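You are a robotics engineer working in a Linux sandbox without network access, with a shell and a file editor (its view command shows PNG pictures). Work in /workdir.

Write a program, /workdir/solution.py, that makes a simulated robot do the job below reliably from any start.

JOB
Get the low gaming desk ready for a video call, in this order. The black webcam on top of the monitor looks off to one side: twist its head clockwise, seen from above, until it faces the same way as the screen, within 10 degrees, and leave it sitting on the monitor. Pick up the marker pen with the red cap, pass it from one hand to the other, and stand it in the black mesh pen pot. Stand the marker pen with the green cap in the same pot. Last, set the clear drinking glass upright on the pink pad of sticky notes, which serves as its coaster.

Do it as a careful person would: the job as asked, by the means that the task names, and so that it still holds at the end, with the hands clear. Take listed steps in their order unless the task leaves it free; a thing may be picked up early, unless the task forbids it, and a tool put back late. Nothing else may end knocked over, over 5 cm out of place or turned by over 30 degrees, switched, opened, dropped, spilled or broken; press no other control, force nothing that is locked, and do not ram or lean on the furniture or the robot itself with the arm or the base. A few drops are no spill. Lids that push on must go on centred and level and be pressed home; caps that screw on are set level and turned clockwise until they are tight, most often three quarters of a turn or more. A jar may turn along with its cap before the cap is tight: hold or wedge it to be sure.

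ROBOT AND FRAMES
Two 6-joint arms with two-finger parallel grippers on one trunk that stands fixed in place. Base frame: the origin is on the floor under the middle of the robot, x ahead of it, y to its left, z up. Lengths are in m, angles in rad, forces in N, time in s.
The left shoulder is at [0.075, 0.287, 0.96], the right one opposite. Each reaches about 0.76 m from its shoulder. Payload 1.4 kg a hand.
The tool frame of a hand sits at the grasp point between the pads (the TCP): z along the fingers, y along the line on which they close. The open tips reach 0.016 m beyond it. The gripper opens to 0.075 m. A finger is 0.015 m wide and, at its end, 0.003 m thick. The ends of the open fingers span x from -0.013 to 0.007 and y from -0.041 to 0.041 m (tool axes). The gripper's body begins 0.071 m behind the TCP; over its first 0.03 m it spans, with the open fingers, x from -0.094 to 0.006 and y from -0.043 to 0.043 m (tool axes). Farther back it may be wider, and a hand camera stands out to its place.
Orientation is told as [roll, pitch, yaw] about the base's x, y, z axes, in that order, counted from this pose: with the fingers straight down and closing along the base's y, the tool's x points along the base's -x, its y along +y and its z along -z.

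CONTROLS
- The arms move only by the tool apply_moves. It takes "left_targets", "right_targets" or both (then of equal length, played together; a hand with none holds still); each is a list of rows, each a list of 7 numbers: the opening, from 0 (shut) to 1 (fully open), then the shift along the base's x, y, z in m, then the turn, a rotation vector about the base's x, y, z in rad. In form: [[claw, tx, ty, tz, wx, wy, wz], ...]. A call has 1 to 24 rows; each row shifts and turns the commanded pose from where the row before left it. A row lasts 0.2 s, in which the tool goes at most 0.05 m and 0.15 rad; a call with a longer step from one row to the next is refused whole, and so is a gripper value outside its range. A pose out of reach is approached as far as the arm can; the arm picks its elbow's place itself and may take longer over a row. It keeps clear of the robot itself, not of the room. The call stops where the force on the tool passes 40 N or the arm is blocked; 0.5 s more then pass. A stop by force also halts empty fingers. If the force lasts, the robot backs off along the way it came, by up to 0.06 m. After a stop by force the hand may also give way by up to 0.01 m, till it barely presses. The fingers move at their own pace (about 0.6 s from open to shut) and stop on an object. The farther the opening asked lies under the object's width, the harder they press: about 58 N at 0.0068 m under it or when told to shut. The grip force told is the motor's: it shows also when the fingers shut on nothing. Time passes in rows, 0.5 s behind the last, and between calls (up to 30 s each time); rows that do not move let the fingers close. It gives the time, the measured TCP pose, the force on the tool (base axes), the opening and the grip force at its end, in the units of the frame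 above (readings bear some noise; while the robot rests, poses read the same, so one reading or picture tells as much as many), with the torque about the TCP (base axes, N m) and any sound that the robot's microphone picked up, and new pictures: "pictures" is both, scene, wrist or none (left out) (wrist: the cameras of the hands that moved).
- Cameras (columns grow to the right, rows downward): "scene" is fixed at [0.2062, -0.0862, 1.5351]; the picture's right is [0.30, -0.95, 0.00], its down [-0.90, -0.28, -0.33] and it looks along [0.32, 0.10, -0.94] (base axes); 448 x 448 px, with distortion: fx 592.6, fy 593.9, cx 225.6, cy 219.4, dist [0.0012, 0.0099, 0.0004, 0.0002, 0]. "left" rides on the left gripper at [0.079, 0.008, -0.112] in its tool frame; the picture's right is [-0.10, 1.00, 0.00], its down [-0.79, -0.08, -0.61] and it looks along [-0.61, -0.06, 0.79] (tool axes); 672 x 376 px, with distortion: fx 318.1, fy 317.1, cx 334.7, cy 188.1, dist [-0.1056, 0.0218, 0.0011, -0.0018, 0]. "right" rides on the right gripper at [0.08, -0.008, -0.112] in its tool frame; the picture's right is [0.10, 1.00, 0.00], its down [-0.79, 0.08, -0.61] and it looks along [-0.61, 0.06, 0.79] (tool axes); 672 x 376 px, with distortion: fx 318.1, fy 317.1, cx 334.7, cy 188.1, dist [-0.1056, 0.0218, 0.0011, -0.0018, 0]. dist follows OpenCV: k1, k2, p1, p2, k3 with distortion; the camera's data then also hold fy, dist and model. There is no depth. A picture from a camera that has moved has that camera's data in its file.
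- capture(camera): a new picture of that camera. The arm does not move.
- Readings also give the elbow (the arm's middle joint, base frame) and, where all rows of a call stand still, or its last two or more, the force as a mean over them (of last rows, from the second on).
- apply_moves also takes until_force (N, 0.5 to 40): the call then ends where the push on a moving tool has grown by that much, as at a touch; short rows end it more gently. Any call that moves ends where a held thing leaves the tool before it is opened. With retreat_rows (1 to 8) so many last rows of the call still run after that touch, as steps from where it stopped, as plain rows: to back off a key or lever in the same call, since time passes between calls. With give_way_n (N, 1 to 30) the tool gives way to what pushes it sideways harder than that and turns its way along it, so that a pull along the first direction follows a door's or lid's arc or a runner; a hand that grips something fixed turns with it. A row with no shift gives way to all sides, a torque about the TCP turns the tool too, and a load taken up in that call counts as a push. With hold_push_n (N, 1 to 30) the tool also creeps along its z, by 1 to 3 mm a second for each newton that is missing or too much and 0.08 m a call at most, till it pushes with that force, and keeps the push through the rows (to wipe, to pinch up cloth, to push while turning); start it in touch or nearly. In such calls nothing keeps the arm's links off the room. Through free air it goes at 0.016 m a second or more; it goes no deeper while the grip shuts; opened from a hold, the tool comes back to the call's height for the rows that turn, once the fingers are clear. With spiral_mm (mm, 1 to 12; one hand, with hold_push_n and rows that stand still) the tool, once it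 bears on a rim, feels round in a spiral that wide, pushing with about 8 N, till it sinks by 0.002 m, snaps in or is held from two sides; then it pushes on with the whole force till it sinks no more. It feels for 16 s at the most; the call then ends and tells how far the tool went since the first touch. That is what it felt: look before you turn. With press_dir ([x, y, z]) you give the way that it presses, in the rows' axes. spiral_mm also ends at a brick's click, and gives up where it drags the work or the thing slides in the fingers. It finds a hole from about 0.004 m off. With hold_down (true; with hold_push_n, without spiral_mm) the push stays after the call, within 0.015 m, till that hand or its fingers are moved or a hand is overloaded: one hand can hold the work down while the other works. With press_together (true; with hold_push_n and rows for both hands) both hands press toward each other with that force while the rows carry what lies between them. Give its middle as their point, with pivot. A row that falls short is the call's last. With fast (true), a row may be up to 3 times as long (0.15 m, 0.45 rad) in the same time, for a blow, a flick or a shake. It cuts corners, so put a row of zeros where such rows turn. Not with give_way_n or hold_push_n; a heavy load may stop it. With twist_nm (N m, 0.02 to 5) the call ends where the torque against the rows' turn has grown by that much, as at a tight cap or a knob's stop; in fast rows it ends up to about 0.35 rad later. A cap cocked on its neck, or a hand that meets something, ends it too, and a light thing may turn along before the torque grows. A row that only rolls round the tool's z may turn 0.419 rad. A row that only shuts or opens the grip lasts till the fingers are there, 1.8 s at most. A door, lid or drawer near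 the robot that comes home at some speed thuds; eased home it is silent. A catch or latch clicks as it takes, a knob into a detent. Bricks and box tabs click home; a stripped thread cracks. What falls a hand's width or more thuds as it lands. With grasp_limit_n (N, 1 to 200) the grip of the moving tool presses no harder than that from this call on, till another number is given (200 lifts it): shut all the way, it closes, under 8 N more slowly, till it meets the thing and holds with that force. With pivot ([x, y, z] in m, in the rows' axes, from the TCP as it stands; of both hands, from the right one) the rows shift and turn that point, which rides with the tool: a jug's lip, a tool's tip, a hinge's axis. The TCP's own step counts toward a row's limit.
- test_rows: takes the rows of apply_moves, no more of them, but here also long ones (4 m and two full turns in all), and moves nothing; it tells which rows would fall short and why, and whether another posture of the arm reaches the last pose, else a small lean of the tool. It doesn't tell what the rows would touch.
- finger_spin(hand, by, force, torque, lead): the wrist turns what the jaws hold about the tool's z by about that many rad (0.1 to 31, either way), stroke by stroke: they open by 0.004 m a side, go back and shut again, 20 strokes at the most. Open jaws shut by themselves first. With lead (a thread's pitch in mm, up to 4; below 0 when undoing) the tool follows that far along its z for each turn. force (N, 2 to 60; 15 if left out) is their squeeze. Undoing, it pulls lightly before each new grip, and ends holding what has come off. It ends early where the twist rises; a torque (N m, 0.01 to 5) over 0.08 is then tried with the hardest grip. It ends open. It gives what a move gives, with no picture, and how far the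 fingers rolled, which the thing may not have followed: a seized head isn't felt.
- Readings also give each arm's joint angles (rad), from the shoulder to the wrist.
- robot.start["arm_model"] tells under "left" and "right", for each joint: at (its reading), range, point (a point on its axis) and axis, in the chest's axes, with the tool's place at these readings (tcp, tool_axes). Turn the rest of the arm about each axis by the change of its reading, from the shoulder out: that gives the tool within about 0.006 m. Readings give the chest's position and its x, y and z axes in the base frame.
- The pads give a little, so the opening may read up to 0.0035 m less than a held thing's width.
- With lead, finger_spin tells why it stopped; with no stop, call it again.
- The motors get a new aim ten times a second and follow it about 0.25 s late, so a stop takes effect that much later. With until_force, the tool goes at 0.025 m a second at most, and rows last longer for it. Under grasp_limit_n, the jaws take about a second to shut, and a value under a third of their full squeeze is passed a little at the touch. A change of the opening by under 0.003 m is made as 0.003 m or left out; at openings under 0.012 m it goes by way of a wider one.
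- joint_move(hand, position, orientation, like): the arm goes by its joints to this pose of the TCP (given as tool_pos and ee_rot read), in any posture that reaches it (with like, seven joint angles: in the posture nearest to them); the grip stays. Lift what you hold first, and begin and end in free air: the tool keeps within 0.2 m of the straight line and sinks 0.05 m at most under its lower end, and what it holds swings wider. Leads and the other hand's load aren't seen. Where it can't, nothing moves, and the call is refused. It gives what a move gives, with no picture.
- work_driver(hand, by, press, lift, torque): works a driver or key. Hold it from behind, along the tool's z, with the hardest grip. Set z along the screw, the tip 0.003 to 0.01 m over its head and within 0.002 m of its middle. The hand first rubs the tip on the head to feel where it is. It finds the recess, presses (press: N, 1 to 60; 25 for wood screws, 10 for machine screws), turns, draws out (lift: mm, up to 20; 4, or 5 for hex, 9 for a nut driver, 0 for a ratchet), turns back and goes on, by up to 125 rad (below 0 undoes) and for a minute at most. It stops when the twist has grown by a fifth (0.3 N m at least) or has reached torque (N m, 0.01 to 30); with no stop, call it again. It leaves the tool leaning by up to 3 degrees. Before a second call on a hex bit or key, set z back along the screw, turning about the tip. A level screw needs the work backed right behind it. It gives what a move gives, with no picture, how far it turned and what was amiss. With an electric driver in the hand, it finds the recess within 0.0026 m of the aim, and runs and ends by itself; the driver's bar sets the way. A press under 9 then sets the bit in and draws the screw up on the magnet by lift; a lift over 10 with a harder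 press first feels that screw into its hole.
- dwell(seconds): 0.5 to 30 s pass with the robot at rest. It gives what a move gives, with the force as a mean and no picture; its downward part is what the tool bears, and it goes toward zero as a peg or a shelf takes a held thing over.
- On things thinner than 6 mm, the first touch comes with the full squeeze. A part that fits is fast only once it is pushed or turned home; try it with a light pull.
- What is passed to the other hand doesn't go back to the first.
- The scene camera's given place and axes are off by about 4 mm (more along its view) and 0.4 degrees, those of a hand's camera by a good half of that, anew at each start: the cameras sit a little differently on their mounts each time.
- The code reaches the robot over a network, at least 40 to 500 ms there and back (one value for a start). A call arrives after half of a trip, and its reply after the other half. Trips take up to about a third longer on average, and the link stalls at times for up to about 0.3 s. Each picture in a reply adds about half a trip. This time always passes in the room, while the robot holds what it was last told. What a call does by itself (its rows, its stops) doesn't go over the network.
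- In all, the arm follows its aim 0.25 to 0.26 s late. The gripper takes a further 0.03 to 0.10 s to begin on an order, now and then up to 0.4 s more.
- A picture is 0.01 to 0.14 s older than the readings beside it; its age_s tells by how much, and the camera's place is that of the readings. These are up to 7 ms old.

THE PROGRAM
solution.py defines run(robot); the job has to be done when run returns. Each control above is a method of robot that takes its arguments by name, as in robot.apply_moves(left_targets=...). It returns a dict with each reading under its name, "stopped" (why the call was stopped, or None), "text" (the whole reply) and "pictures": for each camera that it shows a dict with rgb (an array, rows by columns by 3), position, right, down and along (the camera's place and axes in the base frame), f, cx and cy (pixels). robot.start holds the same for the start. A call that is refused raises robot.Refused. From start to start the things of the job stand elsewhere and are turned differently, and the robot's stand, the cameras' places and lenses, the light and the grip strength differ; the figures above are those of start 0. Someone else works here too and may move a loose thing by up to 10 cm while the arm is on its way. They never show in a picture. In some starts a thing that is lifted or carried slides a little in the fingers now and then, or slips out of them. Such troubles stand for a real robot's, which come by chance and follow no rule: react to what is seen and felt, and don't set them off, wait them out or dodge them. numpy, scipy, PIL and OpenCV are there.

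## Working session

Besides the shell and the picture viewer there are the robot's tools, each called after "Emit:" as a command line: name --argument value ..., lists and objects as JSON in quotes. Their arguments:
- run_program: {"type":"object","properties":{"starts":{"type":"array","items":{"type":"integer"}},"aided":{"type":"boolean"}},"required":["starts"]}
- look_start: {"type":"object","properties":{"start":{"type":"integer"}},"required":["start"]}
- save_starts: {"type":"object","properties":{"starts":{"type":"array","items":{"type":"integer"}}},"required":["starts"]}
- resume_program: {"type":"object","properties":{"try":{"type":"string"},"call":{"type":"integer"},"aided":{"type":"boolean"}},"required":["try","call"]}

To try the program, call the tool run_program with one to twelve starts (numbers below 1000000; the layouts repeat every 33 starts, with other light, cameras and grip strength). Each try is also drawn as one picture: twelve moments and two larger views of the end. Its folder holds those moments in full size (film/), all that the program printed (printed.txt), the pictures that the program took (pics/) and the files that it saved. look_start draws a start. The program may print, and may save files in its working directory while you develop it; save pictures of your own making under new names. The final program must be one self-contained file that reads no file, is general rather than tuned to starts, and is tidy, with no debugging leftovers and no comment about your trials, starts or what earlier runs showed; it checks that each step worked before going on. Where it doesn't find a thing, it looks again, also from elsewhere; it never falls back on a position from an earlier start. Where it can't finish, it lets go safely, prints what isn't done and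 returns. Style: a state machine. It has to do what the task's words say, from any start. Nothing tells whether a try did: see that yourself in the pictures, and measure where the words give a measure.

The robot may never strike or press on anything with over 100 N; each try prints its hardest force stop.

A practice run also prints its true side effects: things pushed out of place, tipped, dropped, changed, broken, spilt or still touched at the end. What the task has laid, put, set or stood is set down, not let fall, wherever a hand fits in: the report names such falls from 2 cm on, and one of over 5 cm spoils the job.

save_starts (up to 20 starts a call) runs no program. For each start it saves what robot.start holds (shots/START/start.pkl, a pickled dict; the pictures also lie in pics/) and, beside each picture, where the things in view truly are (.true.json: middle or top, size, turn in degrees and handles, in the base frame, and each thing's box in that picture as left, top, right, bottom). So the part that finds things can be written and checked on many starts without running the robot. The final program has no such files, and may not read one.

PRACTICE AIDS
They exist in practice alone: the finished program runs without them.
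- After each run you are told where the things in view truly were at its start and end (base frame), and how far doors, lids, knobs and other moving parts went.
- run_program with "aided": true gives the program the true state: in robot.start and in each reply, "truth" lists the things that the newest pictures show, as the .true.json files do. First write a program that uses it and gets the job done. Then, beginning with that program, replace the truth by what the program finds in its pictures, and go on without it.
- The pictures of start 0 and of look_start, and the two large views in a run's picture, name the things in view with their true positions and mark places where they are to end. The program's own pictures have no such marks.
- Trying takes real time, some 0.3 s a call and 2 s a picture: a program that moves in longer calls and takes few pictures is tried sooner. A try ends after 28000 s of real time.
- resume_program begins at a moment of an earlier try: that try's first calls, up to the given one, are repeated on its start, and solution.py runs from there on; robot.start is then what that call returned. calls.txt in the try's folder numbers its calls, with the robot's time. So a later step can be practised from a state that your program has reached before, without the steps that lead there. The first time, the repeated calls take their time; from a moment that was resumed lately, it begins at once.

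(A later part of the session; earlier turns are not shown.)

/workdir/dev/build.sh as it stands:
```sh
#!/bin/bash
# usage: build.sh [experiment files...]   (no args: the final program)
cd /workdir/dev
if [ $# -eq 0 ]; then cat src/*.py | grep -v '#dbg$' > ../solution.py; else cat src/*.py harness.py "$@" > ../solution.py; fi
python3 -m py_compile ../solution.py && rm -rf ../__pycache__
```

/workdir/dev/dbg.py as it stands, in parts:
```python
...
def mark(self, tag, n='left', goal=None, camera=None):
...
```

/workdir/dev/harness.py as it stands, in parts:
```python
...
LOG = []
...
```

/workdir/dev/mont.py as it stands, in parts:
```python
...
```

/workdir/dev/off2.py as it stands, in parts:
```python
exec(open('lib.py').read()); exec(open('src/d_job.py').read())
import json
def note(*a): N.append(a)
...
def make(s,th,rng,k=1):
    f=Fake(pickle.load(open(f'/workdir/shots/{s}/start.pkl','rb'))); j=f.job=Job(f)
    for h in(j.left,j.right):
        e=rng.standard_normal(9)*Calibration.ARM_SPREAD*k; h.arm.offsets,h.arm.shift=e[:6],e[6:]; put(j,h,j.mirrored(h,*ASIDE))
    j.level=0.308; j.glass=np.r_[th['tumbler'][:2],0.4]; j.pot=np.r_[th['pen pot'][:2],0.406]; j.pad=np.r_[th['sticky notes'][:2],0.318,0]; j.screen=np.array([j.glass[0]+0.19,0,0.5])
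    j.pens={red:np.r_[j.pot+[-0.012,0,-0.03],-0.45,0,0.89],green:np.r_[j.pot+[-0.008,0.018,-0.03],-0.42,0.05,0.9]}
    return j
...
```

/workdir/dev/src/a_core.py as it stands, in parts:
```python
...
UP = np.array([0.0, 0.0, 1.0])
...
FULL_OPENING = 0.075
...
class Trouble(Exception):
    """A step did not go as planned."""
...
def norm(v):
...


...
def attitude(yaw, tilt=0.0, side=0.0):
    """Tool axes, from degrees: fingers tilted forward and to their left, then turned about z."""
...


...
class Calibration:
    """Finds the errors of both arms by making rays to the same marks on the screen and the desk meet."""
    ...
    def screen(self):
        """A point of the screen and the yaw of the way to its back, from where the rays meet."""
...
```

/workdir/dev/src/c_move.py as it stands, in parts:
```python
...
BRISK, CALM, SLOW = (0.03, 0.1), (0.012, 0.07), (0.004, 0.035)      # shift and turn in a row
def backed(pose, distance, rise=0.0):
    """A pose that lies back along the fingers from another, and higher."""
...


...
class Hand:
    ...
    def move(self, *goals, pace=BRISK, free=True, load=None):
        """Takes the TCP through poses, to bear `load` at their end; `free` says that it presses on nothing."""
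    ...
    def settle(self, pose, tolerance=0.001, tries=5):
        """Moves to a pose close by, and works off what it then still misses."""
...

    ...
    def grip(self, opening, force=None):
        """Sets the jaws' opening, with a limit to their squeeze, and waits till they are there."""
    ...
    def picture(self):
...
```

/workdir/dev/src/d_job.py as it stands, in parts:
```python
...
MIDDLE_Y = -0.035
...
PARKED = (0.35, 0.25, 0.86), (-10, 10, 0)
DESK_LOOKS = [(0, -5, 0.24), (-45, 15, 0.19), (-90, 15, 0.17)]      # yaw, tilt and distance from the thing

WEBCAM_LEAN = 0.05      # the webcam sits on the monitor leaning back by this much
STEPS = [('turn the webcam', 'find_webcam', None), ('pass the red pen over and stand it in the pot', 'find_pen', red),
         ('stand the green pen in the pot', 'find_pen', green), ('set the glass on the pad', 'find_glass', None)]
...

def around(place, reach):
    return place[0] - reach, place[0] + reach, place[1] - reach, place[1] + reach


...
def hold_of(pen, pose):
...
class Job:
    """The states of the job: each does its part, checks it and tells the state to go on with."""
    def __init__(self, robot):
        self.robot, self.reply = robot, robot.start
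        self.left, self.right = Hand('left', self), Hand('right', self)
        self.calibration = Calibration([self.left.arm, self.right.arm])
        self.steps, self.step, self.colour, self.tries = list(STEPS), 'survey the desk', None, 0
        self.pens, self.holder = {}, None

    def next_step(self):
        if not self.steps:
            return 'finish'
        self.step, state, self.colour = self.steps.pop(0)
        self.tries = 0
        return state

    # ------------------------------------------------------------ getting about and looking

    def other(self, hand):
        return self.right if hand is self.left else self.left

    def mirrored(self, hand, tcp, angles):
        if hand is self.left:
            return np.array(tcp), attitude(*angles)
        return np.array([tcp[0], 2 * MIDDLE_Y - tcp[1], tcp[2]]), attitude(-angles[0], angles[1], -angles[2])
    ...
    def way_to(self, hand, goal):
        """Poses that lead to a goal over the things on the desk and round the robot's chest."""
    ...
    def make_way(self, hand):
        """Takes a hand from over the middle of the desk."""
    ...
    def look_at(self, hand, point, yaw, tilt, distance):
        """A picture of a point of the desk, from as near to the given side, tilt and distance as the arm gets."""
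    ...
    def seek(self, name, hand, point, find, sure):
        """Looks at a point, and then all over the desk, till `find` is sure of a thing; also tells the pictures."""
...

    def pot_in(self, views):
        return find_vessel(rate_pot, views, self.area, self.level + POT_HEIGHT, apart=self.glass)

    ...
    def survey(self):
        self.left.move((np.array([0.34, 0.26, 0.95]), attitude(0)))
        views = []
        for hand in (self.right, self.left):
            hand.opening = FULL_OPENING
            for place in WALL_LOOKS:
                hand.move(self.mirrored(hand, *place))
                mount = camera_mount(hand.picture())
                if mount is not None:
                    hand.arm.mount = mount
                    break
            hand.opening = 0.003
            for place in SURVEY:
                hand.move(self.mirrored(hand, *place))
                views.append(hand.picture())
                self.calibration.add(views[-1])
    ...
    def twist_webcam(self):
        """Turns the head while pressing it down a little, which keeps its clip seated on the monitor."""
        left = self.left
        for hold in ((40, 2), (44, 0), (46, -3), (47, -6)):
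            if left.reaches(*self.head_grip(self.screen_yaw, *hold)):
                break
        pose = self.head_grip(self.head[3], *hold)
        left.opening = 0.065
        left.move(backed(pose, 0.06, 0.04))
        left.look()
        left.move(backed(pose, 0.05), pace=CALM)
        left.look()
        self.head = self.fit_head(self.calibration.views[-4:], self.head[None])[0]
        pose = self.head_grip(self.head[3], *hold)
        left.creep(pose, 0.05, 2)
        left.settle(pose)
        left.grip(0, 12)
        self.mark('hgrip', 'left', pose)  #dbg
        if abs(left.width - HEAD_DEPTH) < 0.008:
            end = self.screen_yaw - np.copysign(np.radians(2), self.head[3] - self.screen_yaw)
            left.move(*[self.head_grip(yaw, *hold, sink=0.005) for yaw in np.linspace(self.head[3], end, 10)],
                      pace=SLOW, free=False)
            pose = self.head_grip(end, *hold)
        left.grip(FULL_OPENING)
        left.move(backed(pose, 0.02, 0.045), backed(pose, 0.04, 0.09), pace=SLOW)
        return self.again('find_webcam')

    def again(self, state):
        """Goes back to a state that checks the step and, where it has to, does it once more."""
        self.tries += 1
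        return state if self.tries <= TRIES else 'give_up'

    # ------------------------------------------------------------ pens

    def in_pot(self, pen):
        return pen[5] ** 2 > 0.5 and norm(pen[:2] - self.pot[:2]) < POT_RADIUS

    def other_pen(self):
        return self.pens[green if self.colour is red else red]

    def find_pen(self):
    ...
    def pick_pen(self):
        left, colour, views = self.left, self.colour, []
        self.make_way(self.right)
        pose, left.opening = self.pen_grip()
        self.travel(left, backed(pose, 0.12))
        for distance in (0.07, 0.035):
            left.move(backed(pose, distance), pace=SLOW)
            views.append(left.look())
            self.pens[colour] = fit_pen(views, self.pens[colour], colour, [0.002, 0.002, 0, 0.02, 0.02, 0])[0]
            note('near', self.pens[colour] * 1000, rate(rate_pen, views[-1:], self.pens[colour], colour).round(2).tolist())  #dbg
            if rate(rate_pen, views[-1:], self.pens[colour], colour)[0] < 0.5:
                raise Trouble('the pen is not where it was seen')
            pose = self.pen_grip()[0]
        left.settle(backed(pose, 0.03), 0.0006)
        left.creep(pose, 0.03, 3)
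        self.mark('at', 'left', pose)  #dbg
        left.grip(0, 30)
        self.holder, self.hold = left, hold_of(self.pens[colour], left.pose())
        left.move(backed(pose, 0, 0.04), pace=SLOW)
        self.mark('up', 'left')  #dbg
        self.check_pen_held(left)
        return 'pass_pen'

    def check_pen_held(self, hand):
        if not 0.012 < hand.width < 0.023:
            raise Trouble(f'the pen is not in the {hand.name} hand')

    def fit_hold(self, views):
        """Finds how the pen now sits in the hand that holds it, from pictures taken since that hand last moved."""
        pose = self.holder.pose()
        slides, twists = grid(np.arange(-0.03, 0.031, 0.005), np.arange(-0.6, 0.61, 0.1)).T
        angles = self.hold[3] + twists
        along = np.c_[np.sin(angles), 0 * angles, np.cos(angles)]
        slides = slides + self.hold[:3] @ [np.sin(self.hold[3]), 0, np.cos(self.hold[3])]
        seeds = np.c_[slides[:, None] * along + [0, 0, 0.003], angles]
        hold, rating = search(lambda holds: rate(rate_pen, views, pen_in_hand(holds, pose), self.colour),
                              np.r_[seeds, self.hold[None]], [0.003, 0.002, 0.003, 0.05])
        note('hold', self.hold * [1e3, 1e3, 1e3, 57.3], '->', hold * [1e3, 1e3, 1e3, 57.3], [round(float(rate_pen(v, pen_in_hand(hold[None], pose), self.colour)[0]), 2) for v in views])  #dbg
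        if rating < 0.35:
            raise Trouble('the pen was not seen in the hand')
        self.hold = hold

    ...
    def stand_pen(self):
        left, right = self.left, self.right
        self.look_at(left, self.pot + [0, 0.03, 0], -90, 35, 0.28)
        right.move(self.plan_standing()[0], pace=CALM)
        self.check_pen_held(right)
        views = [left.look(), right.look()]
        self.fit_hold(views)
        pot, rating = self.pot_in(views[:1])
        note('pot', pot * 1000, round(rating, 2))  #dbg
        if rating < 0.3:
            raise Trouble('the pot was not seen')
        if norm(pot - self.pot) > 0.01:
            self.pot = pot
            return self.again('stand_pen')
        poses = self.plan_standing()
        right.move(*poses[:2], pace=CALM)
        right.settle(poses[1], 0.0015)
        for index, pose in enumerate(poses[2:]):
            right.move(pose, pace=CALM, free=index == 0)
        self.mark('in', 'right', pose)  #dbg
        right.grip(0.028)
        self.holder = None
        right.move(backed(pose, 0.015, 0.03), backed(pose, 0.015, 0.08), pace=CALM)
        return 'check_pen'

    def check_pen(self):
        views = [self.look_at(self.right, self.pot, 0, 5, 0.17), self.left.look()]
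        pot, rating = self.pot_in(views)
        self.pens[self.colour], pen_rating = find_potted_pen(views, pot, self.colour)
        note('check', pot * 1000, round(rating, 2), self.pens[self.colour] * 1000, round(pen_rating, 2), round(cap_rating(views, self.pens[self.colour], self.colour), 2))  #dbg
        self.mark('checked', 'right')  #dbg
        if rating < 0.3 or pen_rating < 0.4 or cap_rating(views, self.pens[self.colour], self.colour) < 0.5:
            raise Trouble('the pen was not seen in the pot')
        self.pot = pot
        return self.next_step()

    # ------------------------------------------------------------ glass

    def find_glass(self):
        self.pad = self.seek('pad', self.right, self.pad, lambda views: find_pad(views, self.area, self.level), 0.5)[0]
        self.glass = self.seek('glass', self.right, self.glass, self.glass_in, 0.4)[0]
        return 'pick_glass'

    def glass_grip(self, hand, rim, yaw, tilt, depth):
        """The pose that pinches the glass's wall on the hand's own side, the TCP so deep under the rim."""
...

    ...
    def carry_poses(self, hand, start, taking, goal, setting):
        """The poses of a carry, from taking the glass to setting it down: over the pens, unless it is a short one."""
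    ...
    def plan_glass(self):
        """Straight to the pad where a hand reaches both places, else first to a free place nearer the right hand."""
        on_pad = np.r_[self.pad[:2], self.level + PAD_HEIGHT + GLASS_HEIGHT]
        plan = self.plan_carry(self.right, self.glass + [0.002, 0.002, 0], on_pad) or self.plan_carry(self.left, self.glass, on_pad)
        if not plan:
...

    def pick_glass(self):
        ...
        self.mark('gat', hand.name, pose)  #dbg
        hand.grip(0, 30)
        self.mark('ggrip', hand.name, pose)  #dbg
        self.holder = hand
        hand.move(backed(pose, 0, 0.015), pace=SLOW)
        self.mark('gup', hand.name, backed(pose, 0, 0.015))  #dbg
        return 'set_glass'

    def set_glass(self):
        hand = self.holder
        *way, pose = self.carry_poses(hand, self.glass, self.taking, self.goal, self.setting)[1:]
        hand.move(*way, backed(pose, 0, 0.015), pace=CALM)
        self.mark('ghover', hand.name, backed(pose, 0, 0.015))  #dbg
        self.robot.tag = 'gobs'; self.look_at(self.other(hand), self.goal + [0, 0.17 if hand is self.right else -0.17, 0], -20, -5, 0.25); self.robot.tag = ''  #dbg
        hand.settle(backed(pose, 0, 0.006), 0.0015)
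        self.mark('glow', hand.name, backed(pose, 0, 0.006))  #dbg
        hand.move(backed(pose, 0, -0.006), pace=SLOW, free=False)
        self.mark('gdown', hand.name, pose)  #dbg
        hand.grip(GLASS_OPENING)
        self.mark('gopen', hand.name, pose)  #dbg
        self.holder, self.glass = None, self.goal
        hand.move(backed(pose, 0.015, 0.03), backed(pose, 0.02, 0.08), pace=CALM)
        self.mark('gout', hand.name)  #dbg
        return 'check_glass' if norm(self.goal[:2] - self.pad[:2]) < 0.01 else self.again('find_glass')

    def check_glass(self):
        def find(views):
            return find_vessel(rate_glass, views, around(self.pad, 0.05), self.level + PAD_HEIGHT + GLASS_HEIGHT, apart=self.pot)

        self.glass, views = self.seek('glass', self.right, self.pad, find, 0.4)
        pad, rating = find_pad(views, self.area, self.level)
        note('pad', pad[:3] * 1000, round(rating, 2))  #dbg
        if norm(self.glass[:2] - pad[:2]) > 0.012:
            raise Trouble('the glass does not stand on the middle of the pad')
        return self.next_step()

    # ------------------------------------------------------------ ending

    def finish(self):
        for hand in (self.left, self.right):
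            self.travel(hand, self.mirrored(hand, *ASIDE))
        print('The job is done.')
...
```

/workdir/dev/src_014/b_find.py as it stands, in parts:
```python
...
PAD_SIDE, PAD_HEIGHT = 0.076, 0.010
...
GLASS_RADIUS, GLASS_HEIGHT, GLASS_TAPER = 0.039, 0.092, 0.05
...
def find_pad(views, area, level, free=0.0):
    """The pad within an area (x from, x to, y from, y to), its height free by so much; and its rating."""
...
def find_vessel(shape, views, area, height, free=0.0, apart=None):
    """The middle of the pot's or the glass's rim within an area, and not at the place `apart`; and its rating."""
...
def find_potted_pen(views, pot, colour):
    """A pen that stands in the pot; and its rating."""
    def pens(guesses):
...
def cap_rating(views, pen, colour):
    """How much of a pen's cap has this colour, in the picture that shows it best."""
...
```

```bash
cd /workdir/dev; python3 - <<'E'
D='src/d_job.py'
s=open(D).read()
def sub(a,b):
    global s
    assert s.count(a)==1,(a,s.count(a)); s=s.replace(a,b)
def between(a,b,new):
    global s
    i=s.index(a); j=s.index(b,i) if b else len(s); s=s[:i]+new+s[j:]
between("STEPS = [","def around",'''GLASS_OPENING, GLASS_WEIGHT = 0.016, 3.2

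# Each step: what it does, its first state, and the colour of its pen.
STEPS = [('survey the desk', 'survey', None),
         ('turn the webcam', 'find_webcam', None),
         ('pass the red pen over and stand it in the pot', 'find_pen', red),
         ('stand the green pen in the pot', 'find_pen', green),
         ('set the glass on the pad', 'find_glass', None),
         ('take the hands clear', 'withdraw', None)]
TRIES = 6


''')
between("        self.calibration = Calibration([self.left.arm","    # ------------------------------------------------------------ getting about",'''        self.steps, self.tries, self.holder = list(STEPS), 0, None
        self.first_state, self.colour = STEPS[0][1:]

    def next_step(self):
        del self.steps[0]
        if not self.steps:
            print('The job is done.')
            return None
        self.first_state, self.colour = self.steps[0][1:]
        self.tries = 0
        return self.first_state

    def again(self, state):
        """Goes back to an earlier state, unless the step has been tried too often."""
        self.tries += 1
        return state if self.tries <= TRIES else 'give_up'

''')
between("    def again(self, state):\n        \"\"\"Goes back to a state that checks","    # ------------------------------------------------------------ pens","")
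between("    def in_pot(","    def other_pen","")
sub('''        self.left.move((np.array([0.34, 0.26, 0.95]), attitude(0)))
        views = []
''','''        self.calibration, views = Calibration([self.left.arm, self.right.arm]), []
        self.left.move((np.array([0.34, 0.26, 0.95]), attitude(0)))
''')
sub('''                hand.move(self.mirrored(hand, *place))
                views.append(hand.picture())''','''                hand.move(backed(self.mirrored(hand, *place), 0, 0.01 * self.tries))
                views.append(hand.picture())''')
sub('''        left.grip(FULL_OPENING)
        left.move(backed(pose, 0.02, 0.045), backed(pose, 0.04, 0.09), pace=SLOW)
        return self.again('find_webcam')
''','''        self.leave_webcam(pose)
        return self.again('find_webcam')

    def leave_webcam(self, pose):
        self.left.grip(FULL_OPENING)
        self.left.move(backed(pose, 0.02, 0.045), backed(pose, 0.04, 0.09), pace=SLOW)
''')
between("    def check_pen_held(","    def fit_hold","")
s=s.replace('self.check_pen_held(','self.check_held(')
sub('''    def pot_in(self, views):''','''    def holds(self, hand):
        """Whether the jaws are shut on something as wide as this step's pen, or as the glass's wall."""
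        low, high = (0.012, 0.023) if self.colour else (0.003, 0.009)
        return hand.opening == 0 and low < hand.width < high

    def check_held(self, hand):
        if not self.holds(hand):
            raise Trouble(f'the {"pen" if self.colour else "glass"} is not in the {hand.name} hand')

    def pot_in(self, views):''')
sub('''        self.holder, self.hold = left, hold_of(self.pens[colour], left.pose())
''','''        self.holder, self.hold, self.taken_at = left, hold_of(self.pens[colour], left.pose()), pose
''')
between("    def check_pen(self):","    # ------------------------------------------------------------ glass",'''    def check_pen(self):
        views = [self.look_at(self.left, self.pot + [0, 0.03, 0], *WATCH)]
        for look in ((0, 5, 0.17), (-50, 25, 0.17), (-90, 30, 0.17)):
            views.append(self.look_at(self.right, self.pot, *look))
            pot, rating = self.pot_in(views)
            pen, pen_rating = find_potted_pen(views, pot, self.colour)
            note('check', pot * 1000, round(rating, 2), pen * 1000, round(pen_rating, 2), round(cap_rating(views, pen, self.colour), 2))  #dbg
            self.mark('checked', 'right')  #dbg
            if rating > 0.3 and pen_rating > 0.4 and cap_rating(views, pen, self.colour) > 0.5:
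                self.pot, self.pens[self.colour] = pot, pen
                return self.next_step()
        return self.again('find_pen')

''')
sub("self.look_at(left, self.pot + [0, 0.03, 0], -90, 35, 0.28)","self.look_at(left, self.pot + [0, 0.03, 0], *WATCH)")
sub("# yaw, tilt and distance from the thing\n","# yaw, tilt and distance from the thing\nWATCH = (-90, 35, 0.28)     # the same, for the left hand while the right one works\n")
between("    def find_glass(self):","    def glass_grip(",'''    def seek_glass(self, hand):
        def find(views):
            return max((find_vessel(rate_glass, views, self.area, self.level + base + GLASS_HEIGHT, apart=self.pot)
                        for base in (0, PAD_HEIGHT)), key=lambda fit: fit[1])

        self.glass = self.seek('glass', hand, self.glass, find, 0.4)[0]

    def find_glass(self):
        """Finds the glass and the pad, and so also checks whether the one stands on the other."""
        self.seek_glass(self.left if self.glass[1] > MIDDLE_Y else self.right)
        self.pad = self.seek('pad', self.right, self.pad, lambda views: find_pad(views, self.area, self.level), 0.5)[0]
        self.mark('gfound', 'right')  #dbg
        if norm(self.glass - self.place_on_pad()) < 0.009:
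            return self.next_step()
        return 'pick_glass'

    def place_on_pad(self):
        return np.r_[self.pad[:2], self.level + PAD_HEIGHT + GLASS_HEIGHT]

''')
sub("on_pad = np.r_[self.pad[:2], self.level + PAD_HEIGHT + GLASS_HEIGHT]","on_pad = self.place_on_pad()")
between("        hand.grip(0, 30)\n        self.mark('ggrip'",None,'''        hand.grip(0, 30)
        self.mark('ggrip', hand.name, pose)  #dbg
        self.check_held(hand)
        self.holder, self.taken_at = hand, pose
        hand.load_at = (self.glass - GLASS_HEIGHT / 2 * UP - pose[0]) @ pose[1]
        hand.move(backed(pose, 0, 0.002), pace=SLOW, free=False, load=GLASS_WEIGHT)
        hand.move(backed(pose, 0, 0.02), pace=SLOW)
        self.mark('gup', hand.name, backed(pose, 0, 0.02))  #dbg
        self.check_held(hand)
        return 'set_glass'

    def set_glass(self):
        hand = self.holder
        (top, _), *way, pose = self.carry_poses(hand, self.glass, self.taking, self.goal, self.setting)[1:]
        tcp, axes = hand.pose()
        hand.move((np.r_[tcp[:2], top[2]], axes), *way, backed(pose, 0, 0.02), pace=CALM)
        self.mark('ghover', hand.name, backed(pose, 0, 0.02))  #dbg
        self.check_held(hand)
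        hand.settle(backed(pose, 0, 0.012), 0.0015)
        self.mark('glow', hand.name, backed(pose, 0, 0.012))  #dbg
        self.set_down(hand, pose)
        self.glass = self.goal
        return self.again('find_glass')

    def set_down(self, hand, pose):
        """Lowers what a hand holds till the desk bears it, and lets go."""
        hand.move(pose, pace=SLOW, free=False)
        self.mark('gdown', hand.name, pose)  #dbg
        hand.move(backed(pose, 0, -0.002), pace=SLOW, free=False, load=0.0)
        self.mark('grest', hand.name, pose)  #dbg
        hand.grip(hand.width + 0.011)
        self.holder = None
        hand.move(backed(pose, 0.015, 0.03), backed(pose, 0.02, 0.08), pace=CALM)
        self.mark('gout', hand.name)  #dbg

    # ------------------------------------------------------------ trouble, and ending

    def free_hands(self):
        """Draws back each hand that holds nothing."""
        if self.holder and not self.holds(self.holder):
            self.holder = None
        if self.first_state == 'find_webcam' and self.left.pose()[0][0] > self.screen[0] - 0.05:
            self.leave_webcam(self.left.pose())
        for hand in (self.right, self.left):
            if hand is not self.holder:
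                hand.load = 0.0
                hand.grip(hand.width + 0.011)
                self.make_way(hand)

    def recover(self):
        """Goes on with the thing that is still held; else looks how the step stands."""
        last_holder = self.holder
        self.free_hands()
        if not self.holder:
            return 'check_pen' if self.colour and last_holder is self.right else self.first_state
        if not self.colour:
            return 'set_glass'
        tcp, axes = self.holder.pose()
        self.holder.move((np.r_[tcp[:2], self.level + 0.26], axes), pace=CALM)
        return 'pass_pen' if self.holder is self.left else 'stand_pen'

    def withdraw(self):
        self.free_hands()
        return self.next_step()

    def give_up(self):
        print('Not done:', '; '.join(step[0] for step in self.steps))
        self.free_hands()
        if self.holder:
            pose = self.taken_at
            self.holder.move(*self.way_to(self.holder, backed(pose, 0, 0.02)), pace=CALM)
            self.set_down(self.holder, pose)
            self.free_hands()
        return None


def run(robot):
    job = Job(robot)
    state = job.first_state
    while state:
        note('==', state, 'call', len(LOG))  #dbg
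        try:
            state = getattr(job, state)()
        except (Trouble, robot.Refused) as trouble:
            print(f'{state}: {trouble}')
            note('TROUBLE', trouble); job.mark('trouble', 'left'); job.mark('trouble', 'right'); job.mark('trouble', 'left', None, 'scene')  #dbg
            state = None if state == 'give_up' else job.again('recover')
''')
open(D,'w').write(s)
E
sed -i 's/j.mirrored(h,\*ASIDE)/j.aside(h)/' off2.py; ./build.sh dbg.py; time python3 off2.py
```

```text
4 [0.305, -0.01] r [ 0. 30.  7.] 0.0 [   0. -235.] side 47 [-15.  17.  12.  -6.] [53.6, 16.4, 15.1, 15.7, 10.8, 9.4] [-15.  11.  16. -21.] [31.7, 13.5, 6.9, 4.7, 4.4, 3.1] 2
8 [0.305, -0.01] r [ 0. 30.  7.] 0.0 [   0. -235.] side 45 [-15.  17.  12.  -6.] [53.6, 16.4, 15.1, 15.7, 10.8, 9.4] [-15.  11.  16. -21.] [31.7, 13.5, 6.9, 4.7, 4.4, 3.1] 2
1 [0.305, 0.04] r [ 0. 25.  7.] 0.0 [   0. -235.] side 46 [ 0. 17. 12. -6.] [53.6, 16.4, 15.1, 15.7, 10.8, 9.4] [  0.  17.  16. -21.] [29.6, 10.6, 5.8, 3.7, 2.8, 2.5] 2
12 [0.305, 0.04] r [ 0. 25.  7.] 0.0 [   0. -235.] side 43 [-15.  17.  12.  -6.] [53.6, 16.4, 15.1, 15.7, 10.8, 9.4] [-15.  11.  16. -21.] [31.7, 13.5, 6.9, 4.7, 4.4, 3.1] 2
7 [0.305, 0.09] r [45. 25.  7.] 0.0 [   0. -235.] side 43 [-15.  11.   0.  -9.] [54.0, 15.1, 10.6, 11.0, 8.1, 8.2] [-15.  11.  16. -21.] [31.7, 13.5, 6.9, 4.7, 4.4, 3.1] 2
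9 [0.305, 0.09] r [30. 25.  7.] 0.0 [   0. -235.] side 44 [-15.  17.  12.  -6.] [53.6, 16.4, 15.1, 15.7, 10.8, 9.4] [-15.  11.  16. -21.] [31.7, 13.5, 6.9, 4.7, 4.4, 3.1] 2
0 [0.355, 0.04] r [ 0. 30.  7.] 0.0 [  -6. -235.] side 72 [-15.  17.  12.  -6.] [53.6, 16.4, 15.1, 15.7, 10.8, 9.4] [-15.  11.  16. -21.] [31.7, 13.5, 6.9, 4.7, 4.4, 3.1] 2
3 [0.355, 0.04] r [ 0. 30.  7.] 0.0 [  -6. -227.] side 75 [-15.  17.  12.  -6.] [53.6, 16.4, 15.1, 15.7, 10.8, 9.4] [-15.  11.  16. -21.] [31.7, 13.5, 6.9, 4.7, 4.4, 3.1] 2
11 [0.355, 0.04] r [ 0. 30.  7.] 0.0 [   0. -235.] side 70 [-15.  17.  12.  -6.] [53.6, 16.4, 15.1, 15.7, 10.8, 9.4] [-15.  11.  16. -21.] [31.7, 13.5, 6.9, 4.7, 4.4, 3.1] 2
5 [0.355, 0.09] r [30. 35.  7.] 0.0 [   0. -235.] side 73 [ 0. 17. 12. -6.] [53.6, 16.4, 15.1, 15.7, 10.8, 9.4] [  0.  17.  16. -21.] [29.6, 10.6, 5.8, 3.7, 2.8, 2.5] 2
10 [0.355, 0.09] r [15. 30.  7.] 0.0 [   0. -235.] side 74 [-15.  17.  12.  -6.] [53.6, 16.4, 15.1, 15.7, 10.8, 9.4] [-15.  11.  16. -21.] [31.7, 13.5, 6.9, 4.7, 4.4, 3.1] 2
2 [0.405, 0.09] l [ 0. 30.  7.] 0.0 [-15. -35.] r [30. 35.  7.] 0.0 [  16.8 -201.6] side 117 [-15.  17.  12.  -6.] [53.6, 16.4, 15.1, 15.7, 10.8, 9.4] [-15.  11.  16. -21.] [31.7, 13.5, 6.9, 4.7, 4.4, 3.1] 11
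2 [0.405, 0.09] l [ 0. 30.  7.] 0.0 [-15. -35.] r [45. 35.  1.] 0.0 [  14.9 -199.3] side 117 [-15.  17.  12.  -6.] [53.6, 16.4, 15.1, 15.7, 10.8, 9.4] [-15.  11.  16. -21.] [31.7, 13.5, 6.9, 4.7, 4.4, 3.1] 11
2 [0.405, 0.09] l [ 0. 30.  7.] 0.0 [-15. -35.] r [45. 35.  1.] 0.0 [  16.8 -200.2] side 116 [-15.  17.  12.  -6.] [53.6, 16.4, 15.1, 15.7, 10.8, 9.4] [-15.  11.  16. -21.] [31.7, 13.5, 6.9, 4.7, 4.4, 3.1] 11
2 [0.405, 0.09] l [ 0. 30.  7.] 0.0 [-15. -35.] r [45. 35.  7.] 0.0 [  17.2 -197. ] side 120 [-15.  17.  12.  -6.] [53.6, 16.4, 15.1, 15.7, 10.8, 9.4] [-15.  11.  16. -21.] [31.7, 13.5, 6.9, 4.7, 4.4, 3.1] 11
6 [0.405, 0.09] l [ 0. 30.  7.] 0.0 [-15. -31.] r [30. 35.  1.] 0.0 [  15.2 -206.7] side 113 [ 0. 17. 12. -6.] [53.6, 16.4, 15.1, 15.7, 10.8, 9.4] [  0.  17.  16. -21.] [29.6, 10.6, 5.8, 3.7, 2.8, 2.5] 11
6 [0.405, 0.09] l [ 0. 30.  7.] 0.0 [-15. -31.] r [30. 30.  1.] 0.0 [  14.5 -206.8] side 118 [ 0. 17. 12. -6.] [53.6, 16.4, 15.1, 15.7, 10.8, 9.4] [  0.  17.  16. -21.] [29.6, 10.6, 5.8, 3.7, 2.8, 2.5] 10
6 [0.405, 0.09] l [ 0. 30.  7.] 0.0 [-15. -31.] r [30. 35.  7.] 0.0 [  15.  -205.7] side 113 [ 0. 17. 12. -6.] [53.6, 16.4, 15.1, 15.7, 10.8, 9.4] [  0.  17.  16. -21.] [29.6, 10.6, 5.8, 3.7, 2.8, 2.5] 11
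6 [0.405, 0.09] l [ 0. 30.  7.] 0.0 [-15. -31.] r [30. 35.  7.] 0.0 [  16.4 -204.8] side 115 [ 0. 17. 12. -6.] [53.6, 16.4, 15.1, 15.7, 10.8, 9.4] [  0.  17.  16. -21.] [29.6, 10.6, 5.8, 3.7, 2.8, 2.5] 10
real	1m47.614s
user	1m47.573s
sys	0m0.120s
```

Emit:
run_program --starts '[2,7,3,10]' --aided true

```text
start 2: the program ran to its end; ended at 504 s after 361 calls; force stops 0; side effects: none; picture: runs/015_start2/film.png
truly, at the start (base frame, m): webcam head middle [0.613, 0.096, 0.739], turned to 40.0 degrees (shut -60.0, open 60.0); marker pen middle [0.393, 0.09, 0.409], turned -90.0 degrees; pen pot middle [0.395, -0.037, 0.357], turned 178.0 degrees; marker pen middle [0.417, 0.09, 0.409], turned -90.0 degrees; tumbler middle [0.405, 0.09, 0.354], turned -90.0 degrees; sticky notes middle [0.405, -0.145, 0.313], turned -90.0 degrees; webcam middle [0.619, 0.096, 0.695], turned -90.0 degrees
truly, at the end (base frame, m): webcam head middle [0.613, 0.094, 0.739], turned to -1.0 degrees (shut -60.0, open 60.0); marker pen middle [0.388, -0.044, 0.375], turned -165.0 degrees; pen pot middle [0.395, -0.037, 0.357], turned 178.0 degrees; marker pen middle [0.381, -0.025, 0.378], turned -164.0 degrees; tumbler middle [0.4, -0.149, 0.364], turned -91.0 degrees; sticky notes middle [0.405, -0.145, 0.313], turned -90.0 degrees; lamp plug middle [0.309, 0.54, 0.5], turned -6.0 degrees; headset middle [0.457, 0.303, 0.37], turned -90.0 degrees; webcam middle [0.619, 0.095, 0.695], turned -90.0 degrees; headset volume wheel middle [0.404, 0.224, 0.336], turned to 120.0 degrees (shut 0.0, open 240.0); lamp cord middle [0.379, 0.464, 0.359]; menu mouse button middle [0.508, -0.263, 0.334], slid to -0.0 (shut 0.0, open 0.001); mouse middle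 [0.479, -0.242, 0.329], turned -99.0 degrees; control key middle [0.484, 0.191, 0.332], slid to -0.0 (shut 0.0, open 0.004); scroll wheel middle [0.514, -0.247, 0.334], turned to -0.0 degrees (shut 0.0, open 360.0); main mouse button middle [0.514, -0.231, 0.334], slid to -0.0 (shut 0.0, open 0.001)
truly, parts that move: webcam head turns from -60 (shut) to 60 (open) degrees: 40 at the start, -1 to 40 on the way, -1 at the end; monitor screen turns from -4 (shut) to 15 (open) degrees: -0 at the start, -0.2 to -0 on the way, -0.2 at the end; decimal key slides from 0 (shut) to 4 (open) mm: -0 at the start, -0 to -0 on the way, -0 at the end; keypad zero key slides from 0 (shut) to 4 (open) mm: -0 at the start, -0 to -0 on the way, -0 at the end; keypad enter key slides from 0 (shut) to 4 (open) mm: -0 at the start, -0 to -0 on the way, -0 at the end; forward arrow key slides from 0 (shut) to 4 (open) mm: -0 at the start, -0 to -0 on the way, -0 at the end; keypad three key slides from 0 (shut) to 4 (open) mm: -0 at the start, -0 to -0 on the way, -0 at the end; keypad two key slides from 0 (shut) to 4 (open) mm: -0 at the start, -0 to -0 on the way, -0 at the end
The job is done.

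start 7: the program ran to its end; ended at 493 s after 332 calls; force stops 0; side effects: none; picture: runs/015_start7/film.png
truly, at the start (base frame, m): webcam head middle [0.513, 0.096, 0.739], turned to 40.0 degrees (shut -60.0, open 60.0); marker pen middle [0.293, 0.09, 0.409], turned -90.0 degrees; pen pot middle [0.29, -0.043, 0.357], turned -99.0 degrees; marker pen middle [0.317, 0.09, 0.409], turned -90.0 degrees; tumbler middle [0.305, 0.09, 0.354], turned -90.0 degrees; sticky notes middle [0.305, -0.145, 0.313], turned -90.0 degrees; webcam middle [0.519, 0.096, 0.695], turned -90.0 degrees
truly, at the end (base frame, m): webcam head middle [0.513, 0.094, 0.739], turned to -1.3 degrees (shut -60.0, open 60.0); marker pen middle [0.279, -0.043, 0.376], turned 151.0 degrees; pen pot middle [0.29, -0.043, 0.357], turned -99.0 degrees; marker pen middle [0.289, -0.026, 0.377], turned 151.0 degrees; tumbler middle [0.307, -0.145, 0.364], turned -140.0 degrees; sticky notes middle [0.306, -0.145, 0.313], turned -90.0 degrees; webcam middle [0.519, 0.095, 0.695], turned -90.0 degrees; headset middle [0.358, 0.303, 0.37], turned -90.0 degrees; monitor screen middle [0.511, 0.039, 0.524], turned to -0.2 degrees (shut -4.0, open 15.0); menu mouse button middle [0.408, -0.263, 0.334], slid to -0.0 (shut 0.0, open 0.001); scroll wheel middle [0.414, -0.247, 0.334], turned to -0.0 degrees (shut 0.0, open 360.0); main mouse button middle [0.414, -0.231, 0.334], slid to -0.0 (shut 0.0, open 0.001); headset volume wheel middle [0.304, 0.224, 0.336], turned to 120.0 degrees (shut 0.0, open 240.0); forward mouse button middle [0.391, -0.212, 0.33], slid to -0.0 (shut 0.0, open 0.001); back mouse button middle [0.375, -0.21, 0.33], slid to -0.0 (shut 0.0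, open 0.001); mouse middle [0.379, -0.242, 0.329], turned -99.0 degrees
truly, parts that move: webcam head turns from -60 (shut) to 60 (open) degrees: 40 at the start, -1.3 to 40 on the way, -1.3 at the end; monitor screen turns from -4 (shut) to 15 (open) degrees: -0 at the start, -0.2 to -0 on the way, -0.2 at the end; keypad enter key slides from 0 (shut) to 4 (open) mm: -0 at the start, -0 to -0 on the way, -0 at the end; decimal key slides from 0 (shut) to 4 (open) mm: -0 at the start, -0 to -0 on the way, -0 at the end; keypad three key slides from 0 (shut) to 4 (open) mm: -0 at the start, -0 to -0 on the way, -0 at the end; keypad zero key slides from 0 (shut) to 4 (open) mm: -0 at the start, -0 to -0 on the way, -0 at the end; keypad six key slides from 0 (shut) to 4 (open) mm: -0 at the start, -0 to -0 on the way, -0 at the end; keypad two key slides from 0 (shut) to 4 (open) mm: -0 at the start, -0 to -0 on the way, -0 at the end
The job is done.

start 3: the program ran to its end; ended at 711 s after 428 calls; force stops 0; side effects: none; picture: runs/015_start3/film.png
truly, at the start (base frame, m): webcam head middle [0.563, 0.046, 0.739], turned to 40.0 degrees (shut -60.0, open 60.0); marker pen middle [0.343, 0.04, 0.409], turned -90.0 degrees; pen pot middle [0.355, -0.088, 0.357], turned 0.0 degrees; marker pen middle [0.367, 0.04, 0.409], turned -90.0 degrees; tumbler middle [0.355, 0.04, 0.354], turned -90.0 degrees; sticky notes middle [0.349, -0.187, 0.313], turned 102.0 degrees; webcam middle [0.569, 0.046, 0.695], turned -90.0 degrees
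truly, at the end (base frame, m): webcam head middle [0.563, 0.044, 0.739], turned to 0.0 degrees (shut -60.0, open 60.0); marker pen middle [0.347, -0.091, 0.374], turned 155.0 degrees; pen pot middle [0.353, -0.089, 0.357], turned -4.0 degrees; marker pen middle [0.354, -0.073, 0.376], turned 153.0 degrees; tumbler middle [0.366, -0.115, 0.452], turned -81.0 degrees; sticky notes middle [0.349, -0.187, 0.313], turned 102.0 degrees; headset middle [0.407, 0.253, 0.37], turned -90.0 degrees; lamp cord middle [0.329, 0.414, 0.359]; webcam middle [0.569, 0.045, 0.695], turned -91.0 degrees; headset volume wheel middle [0.354, 0.174, 0.336], turned to 120.0 degrees (shut 0.0, open 240.0); menu mouse button middle [0.458, -0.313, 0.334], slid to -0.0 (shut 0.0, open 0.001); forward mouse button middle [0.441, -0.262, 0.33], slid to -0.0 (shut 0.0, open 0.001); scroll wheel middle [0.464, -0.297, 0.334], turned to -0.0 degrees (shut 0.0, open 360.0); main mouse button middle [0.464, -0.281, 0.334], slid to -0.0 (shut 0.0, open 0.001); mouse middle [0.429, -0.292, 0.329], turned -99.0 degrees; keypad enter key middle [0.436, -0.219, 0.333], slid to -0.0 (shut 0.0, open 0.004)
truly, parts that move: webcam head turns from -60 (shut) to 60 (open) degrees: 40 at the start, 0 to 40 on the way, 0 at the end; monitor screen turns from -4 (shut) to 15 (open) degrees: -0 at the start, -0.2 to -0 on the way, -0.2 at the end; keypad zero key slides from 0 (shut) to 4 (open) mm: -0 at the start, -0 to -0 on the way, -0 at the end; forward arrow key slides from 0 (shut) to 4 (open) mm: -0 at the start, -0 to -0 on the way, -0 at the end; decimal key slides from 0 (shut) to 4 (open) mm: -0 at the start, -0 to -0 on the way, -0 at the end; down arrow key slides from 0 (shut) to 4 (open) mm: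 -0 at the start, -0 to -0 on the way, -0 at the end; back arrow key slides from 0 (shut) to 4 (open) mm: -0 at the start, -0 to -0 on the way, -0 at the end; keypad one key slides from 0 (shut) to 4 (open) mm: -0 at the start, -0 to -0 on the way, -0 at the end
set_glass: the right hand was stopped (stopped in row 22 (right hand): the held thing left the tool; the commanded pose is now the measured one)
find_glass: the glass was not found
find_glass: the glass was not found
find_glass: the glass was not found
find_glass: the glass was not found
find_glass: the glass was not found
find_glass: the glass was not found
Not done: set the glass on the pad; take the hands clear

start 10: the program ran to its end; ended at 488 s after 253 calls; force stops 0; side effects: none; picture: runs/015_start10/film.png
truly, at the start (base frame, m): webcam head middle [0.563, 0.096, 0.739], turned to 40.0 degrees (shut -60.0, open 60.0); marker pen middle [0.343, 0.09, 0.409], turned -90.0 degrees; pen pot middle [0.352, -0.05, 0.357], turned -90.0 degrees; marker pen middle [0.367, 0.09, 0.409], turned -90.0 degrees; tumbler middle [0.355, 0.09, 0.354], turned -90.0 degrees; sticky notes middle [0.355, -0.145, 0.313], turned -90.0 degrees; webcam middle [0.569, 0.096, 0.695], turned -90.0 degrees; extension lead plug middle [0.309, 0.536, 0.76], turned -6.0 degrees
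truly, at the end (base frame, m): webcam head middle [0.562, 0.093, 0.739], turned to 0.3 degrees (shut -60.0, open 60.0); marker pen middle [0.335, -0.05, 0.378], turned 173.0 degrees; pen pot middle [0.352, -0.05, 0.357], turned -90.0 degrees; marker pen middle [0.343, -0.033, 0.378], turned 169.0 degrees; tumbler middle [0.354, -0.141, 0.364], turned -97.0 degrees; sticky notes middle [0.355, -0.145, 0.313], turned -90.0 degrees; webcam middle [0.569, 0.093, 0.695], turned -92.0 degrees; headset middle [0.407, 0.303, 0.37], turned -90.0 degrees; headset volume wheel middle [0.354, 0.224, 0.336], turned to 120.0 degrees (shut 0.0, open 240.0); menu mouse button middle [0.458, -0.263, 0.334], slid to -0.0 (shut 0.0, open 0.001); scroll wheel middle [0.464, -0.247, 0.334], turned to -0.0 degrees (shut 0.0, open 360.0); mouse middle [0.429, -0.242, 0.329], turned -99.0 degrees; main mouse button middle [0.464, -0.231, 0.334], slid to -0.0 (shut 0.0, open 0.001); monitor screen middle [0.561, 0.039, 0.524], turned to -0.2 degrees (shut -4.0, open 15.0); control key middle [0.434, 0.191, 0.332], slid to -0.0 (shut 0.0, open 0.004); lamp cord middle [0.329, 0.464, 0.359]
truly, parts that move: webcam head turns from -60 (shut) to 60 (open) degrees: 40 at the start, 0.3 to 40.1 on the way, 0.3 at the end; monitor screen turns from -4 (shut) to 15 (open) degrees: -0 at the start, -0.2 to -0 on the way, -0.2 at the end; decimal key slides from 0 (shut) to 4 (open) mm: -0 at the start, -0 to -0 on the way, -0 at the end; keypad enter key slides from 0 (shut) to 4 (open) mm: -0 at the start, -0 to -0 on the way, -0 at the end; keypad zero key slides from 0 (shut) to 4 (open) mm: -0 at the start, -0 to -0 on the way, -0 at the end; keypad three key slides from 0 (shut) to 4 (open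) mm: -0 at the start, -0 to -0 on the way, -0 at the end; forward arrow key slides from 0 (shut) to 4 (open) mm: -0 at the start, -0 to -0 on the way, -0 at the end; keypad two key slides from 0 (shut) to 4 (open) mm: -0 at the start, -0 to -0 on the way, -0 at the end
The job is done.
```

```bash
cd /workdir/dev; for s in 2 7 3 10; do echo "#### $s"; grep -A100 'find_glass' ../runs/015_start$s/notes.txt | grep -v '^==' | sed 's/pen\[[^]]*\] y[-0-9]* t[0-9]* //; s/sti\[[^]]*\] y[-0-9]* t0//' | cut -c1-170 | head -24; done; python3 w.py a.png 3 0.66 0.7 '015_start3' 'gup,ggrip,trouble' ; python3 - <<'E'
import cv2
im=cv2.imread('/workdir/dev/a.png'); print(im.shape); cv2.imwrite('/workdir/dev/a.png',im[:600])
E
```

```text
#### 2
seek glass [392.8  92.7 400.5] [] 0.63
seek pad [ 394.8 -140.9  318.5] [0.5] 0.94
gfound r [ 339.9 -193.5  586.1] w 74.8 g 0.0 tum[405,90,354] y-90 t0 
plan left [ 0. 30.  0.] [379.   59.5 400.5] [ 0. 30.  0.]
near [391.   93.7 400.5] 0.5
gat l [386.1 133.2 392.7] w 16.5 g 0.0 miss [ 0.9 -2.   0.8 -0.1  0.1 -0.1] tum[405,90,354] y-90 t0 
ggrip l [386.5 130.8 393. ] w 5.5 g 28.0 miss [0.5 0.4 0.6 0.2 0.2 0.1] tum[401,91,355] y-96 t1 
gup l [384.3 133.1 414. ] w 5.5 g 28.2 miss [ 2.8 -1.8 -0.4  0.2 -0.1 -0.2] tum[397,93,375] y-96 t1 
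ghover l [368.8 101.9 411.8] w 5.5 g 28.2 miss [ 6.3 -4.9  1.7 -0.3 -0.7 -0.2] tum[381,63,371] y-96 t1 
glow l [374.1  97.2 405.9] w 5.5 g 28.5 miss [ 0.9 -0.3 -0.4  0.1 -0.1  0. ] tum[387,58,367] y-96 t1 
gdown l [375.5  97.3 394.9] w 5.5 g 28.5 miss [-0.4 -0.4 -1.3  0.2  0.2  0. ] tum[388,57,356] y-96 t0 
grest l [373.5  98.7 393.3] w 5.5 g 27.9 miss [ 1.6 -1.7  0.3 -0.1 -0.2 -0. ] tum[387,58,355] y-96 t0 
gout l [360.3 102.7 489.5] w 16.5 g 0.0 tum[388,60,354] y-92 t0 
seek glass [377.4  62.6 400.5] [] 0.6
seek pad [ 395.1 -140.6  318.5] [0.7] 0.94
gfound r [ 337.7 -193.4  585.1] w 74.8 g 0.0 tum[388,60,354] y-92 t0 
plan right [ 0. 30.  0.] [ 395.1 -140.6  410.5] [ 0. 30.  0.]
near [376.1  64.  400.5] 0.54
gat r [371.2  23.6 397.1] w 15.7 g 0.1 miss [ 0.9  2.9  2.4  0.2 -0.1  0. ] tum[388,60,354] y-92 t0 
ggrip r [372.   25.  397.9] w 4.9 g 28.5 miss [ 0.1  1.5  1.6 -0.2  0.3 -0.2] tum[387,58,355] y-88 t0 
gup r [371.   25.2 419.2] w 4.9 g 28.3 miss [ 1.1  1.3  0.3 -0.1 -0.4 -0. ] tum[384,56,374] y-89 t1 
ghover r [ 392.  -177.7  429.8] w 4.9 g 28.0 miss [-0.9 -0.4 -0.3 -0.1 -0.2 -0.2] tum[403,-145,387] y-88 t0 
glow r [ 389.  -178.7  421.7] w 4.9 g 28.1 miss [ 2.1  0.6 -0.2  0.   0.1 -0.1] tum[402,-147,379] y-89 t0 
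gdown r [ 390.4 -178.1  409.5] w 4.9 g 28.0 miss [ 0.7  0.1  0.1 -0.3 -0.  -0. ] tum[403,-146,367] y-89 t0 
#### 7
seek glass [279.2  92.5 404.1] [] 0.67
seek pad [ 275.8 -141.6  322.1] [-0.8] 0.89
gfound r [ 223.7 -190.7  609.4] w 75.0 g 0.1 tum[305,90,354] y-90 t0 
plan left [ 0. 30.  0.] [264.2  54.3 404.1] [ 0. 30.  0.]
near [278.3  93.4 404.1] 0.54
gat l [273.3 131.4 396.4] w 16.1 g 0.1 miss [ 0.9 -0.5  0.7  0.  -0.1  0.3] tum[305,90,354] y-90 t0 
ggrip l [274.4 129.2 396.5] w 5.3 g 31.0 miss [-0.1  1.6  0.5  0.5  0.1 -0.1] tum[303,91,355] y-94 t1 
gup l [277.3 128.6 418.7] w 5.3 g 30.9 miss [-3.   2.3 -1.7  0.5  0.4  0. ] tum[305,90,376] y-94 t1 
ghover l [261.9  89.2 418.5] w 5.3 g 30.6 miss [-1.7  2.6 -1.5  0.7  0.1 -0.1] tum[287,53,375] y-94 t1 
glow l [259.9  92.3 408.8] w 5.3 g 31.3 miss [ 0.3 -0.5  0.3  0.2  0.1  0. ] tum[286,55,366] y-94 t0 
gdown l [262.5  88.  397.4] w 5.3 g 31.5 miss [-2.3  3.8 -0.3  0.5  0.3  0. ] tum[289,51,355] y-94 t1 
grest l [263.6  88.6 396.9] w 5.3 g 31.1 miss [-3.4  3.2  0.1  0.4  0.3  0. ] tum[290,51,355] y-94 t1 
gout l [249.3  95.1 492.3] w 16.2 g 0.1 tum[290,50,354] y-94 t0 
seek glass [263.8  53.1 404.1] [] 0.54
seek pad [ 276.9 -142.1  322.1] [-0.7] 0.91
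gfound r [ 224.6 -192.9  608.4] w 75.0 g 0.0 tum[290,50,354] y-94 t0 
plan right [45. 20.  0.] [ 276.9 -142.1  414.1] [ 0. 20.  0.]
near [265.2  57.8 404.1] 0.41
gat r [290.2  27.8 398. ] w 16.1 g 0.1 miss [-1.4  0.6 -0.9 -0.   0.1  0.1] tum[290,50,354] y-94 t0 
ggrip r [290.3  28.  397.6] w 5.3 g 31.0 miss [-1.4  0.4 -0.5  0.1 -0.1  0.3] tum[290,51,355] y-96 t0 
gup r [291.   27.1 417.4] w 5.3 g 30.8 miss [-2.1  1.4 -0.3 -0.2  0.2  0.4] tum[290,50,373] y-96 t0 
ghover r [ 280.2 -179.8  427.1] w 5.1 g 29.5 miss [-7.4  0.2 -0.  -0.3  0.9  0.9] tum[311,-145,380] y-141 t0 
glow r [ 273.3 -181.3  418.9] w 5.1 g 30.4 miss [-0.4  1.8  0.2 -0.1 -0.2  0.3] tum[305,-146,371] y-140 t1 
gdown r [ 276.4 -180.   411.9] w 5.1 g 29.9 miss [-3.6  0.5 -4.8 -0.3 -0.   0.5] tum[307,-145,365] y-140 t1 
#### 3
seek glass [340.6  41.2 399.9] [] 0.54
seek pad [ 336.3 -185.3  317.9] [12.7] 0.9
gfound r [ 285.9 -237.8  584.6] w 75.0 g 0.0 tum[355,40,354] y-90 t0 
plan right [ 0. 25.  0.] [ 336.3 -185.3  409.9] [ 0. 25.  0.]
near [340.7  41.5 399.9] 0.54
gat r [336.3   3.8 392. ] w 16.2 g 0.1 miss [ 0.3  0.3  0.9  0.1 -0.2  0.2] tum[355,40,354] y-90 t0 
ggrip r [336.3   3.5 391.8] w 5.1 g 31.5 miss [ 0.3  0.6  1.   0.2 -0.1 -0.2] tum[354,40,355] y-88 t2 
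gup r [340.5   7.7 414.8] w 5.1 g 31.6 miss [-3.8 -3.6 -1.9 -0.2  0.4 -0.1] tum[356,42,377] y-88 t2 
TROUBLE the right hand was stopped (stopped in row 22 (right hand): the held thing left the tool; the commanded pose is now the measured one)
trouble l [351.9 290.5 662.1] w 74.9 g 0.0 mar[347,-91,374] y155 t59 mar[355,-73,376] y153 t62
trouble r [344.2 -98.8 555.8] w 0.0 g 9.8 mar[347,-91,374] y155 t59 mar[355,-73,376] y153 t62
trouble l [351.9 290.5 662.1] w 74.9 g 0.0 mar[347,-91,374] y155 t59 mar[355,-73,376] y153 t62
seek glass [318.5 -21.2 399.9] [] 0.3
seek glass [320.3 -20.8 399.9] [] 0.28
seek glass [328.2 -18.2 399.9] [] 0.27
seek glass [328.4 -17.9 399.9] [] 0.27
seek glass [ 426.1 -170.2  409.9] [] 0.26
seek glass [ 389.4 -203.7  409.9] [] 0.28
seek glass [319.5 -13.6 399.9] [] 0.31
seek glass [319.  -13.8 399.9] [] 0.31
TROUBLE the glass was not found
trouble l [335.3 160.4 565. ] w 74.9 g 0.0 mar[347,-91,374] y155 t59 mar[354,-73,376] y153 t62
trouble r [ 351.1 -291.8  662.3] w 75.0 g 0.0 mar[347,-91,374] y155 t59 mar[354,-73,376] y153 t62
trouble l [335.3 160.4 565. ] w 74.9 g 0.0 mar[347,-91,374] y155 t59 mar[354,-73,376] y153 t62
#### 10
seek glass [336.9  87.2 403.6] [] 0.7
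seek pad [ 337.9 -144.9  321.6] [0.4] 0.92
gfound r [ 282.9 -197.3  587.3] w 75.0 g 0.0 tum[355,90,354] y-90 t0 
plan right [15. 25.  0.] [ 337.9 -144.9  413.6] [ 0. 25.  0.]
near [336.1  88.1 403.6] 0.57
gat r [342.7  51.  397.3] w 15.9 g 0.0 miss [-0.7 -0.2 -0.8 -0.   0.  -0. ] tum[355,90,354] y-90 t0 
ggrip r [343.9  50.4 397.3] w 4.5 g 28.1 miss [-2.   0.5 -0.7  0.1  0.2 -0.1] tum[351,88,355] y-82 t1 
gup r [345.8  52.6 419. ] w 4.5 g 27.9 miss [-3.8 -1.8 -2.4 -0.5  0.6  0.4] tum[352,90,376] y-83 t2 
ghover r [ 336.7 -180.4  425.6] w 4.5 g 28.1 miss [-2.8 -2.   1.  -0.3  0.4 -0.2] tum[354,-141,383] y-97 t2 
glow r [ 335.  -182.5  419.1] w 4.5 g 28.3 miss [-1.1  0.2 -0.5 -0.   0.2  0.2] tum[352,-144,376] y-98 t2 
gdown r [ 334.3 -181.   408.1] w 4.5 g 28.0 miss [-0.4 -1.4 -1.6 -0.3  0.2 -0.2] tum[353,-142,366] y-97 t2 
grest r [ 336.5 -181.9  407.9] w 4.5 g 27.6 miss [-2.6 -0.4 -1.3 -0.1  0.2 -0.1] tum[353,-142,365] y-97 t2 
gout r [ 323.8 -183.1  504.9] w 15.6 g 0.1 tum[354,-141,364] y-97 t0 
seek glass [ 337.5 -141.2  413.6] [] 0.63
seek pad [ 338.1 -144.7  321.6] [0.3] 0.69
gfound r [ 283.8 -198.7  586.6] w 75.0 g 0.1 tum[354,-141,364] y-97 t0 
(2368, 1332, 3)
```

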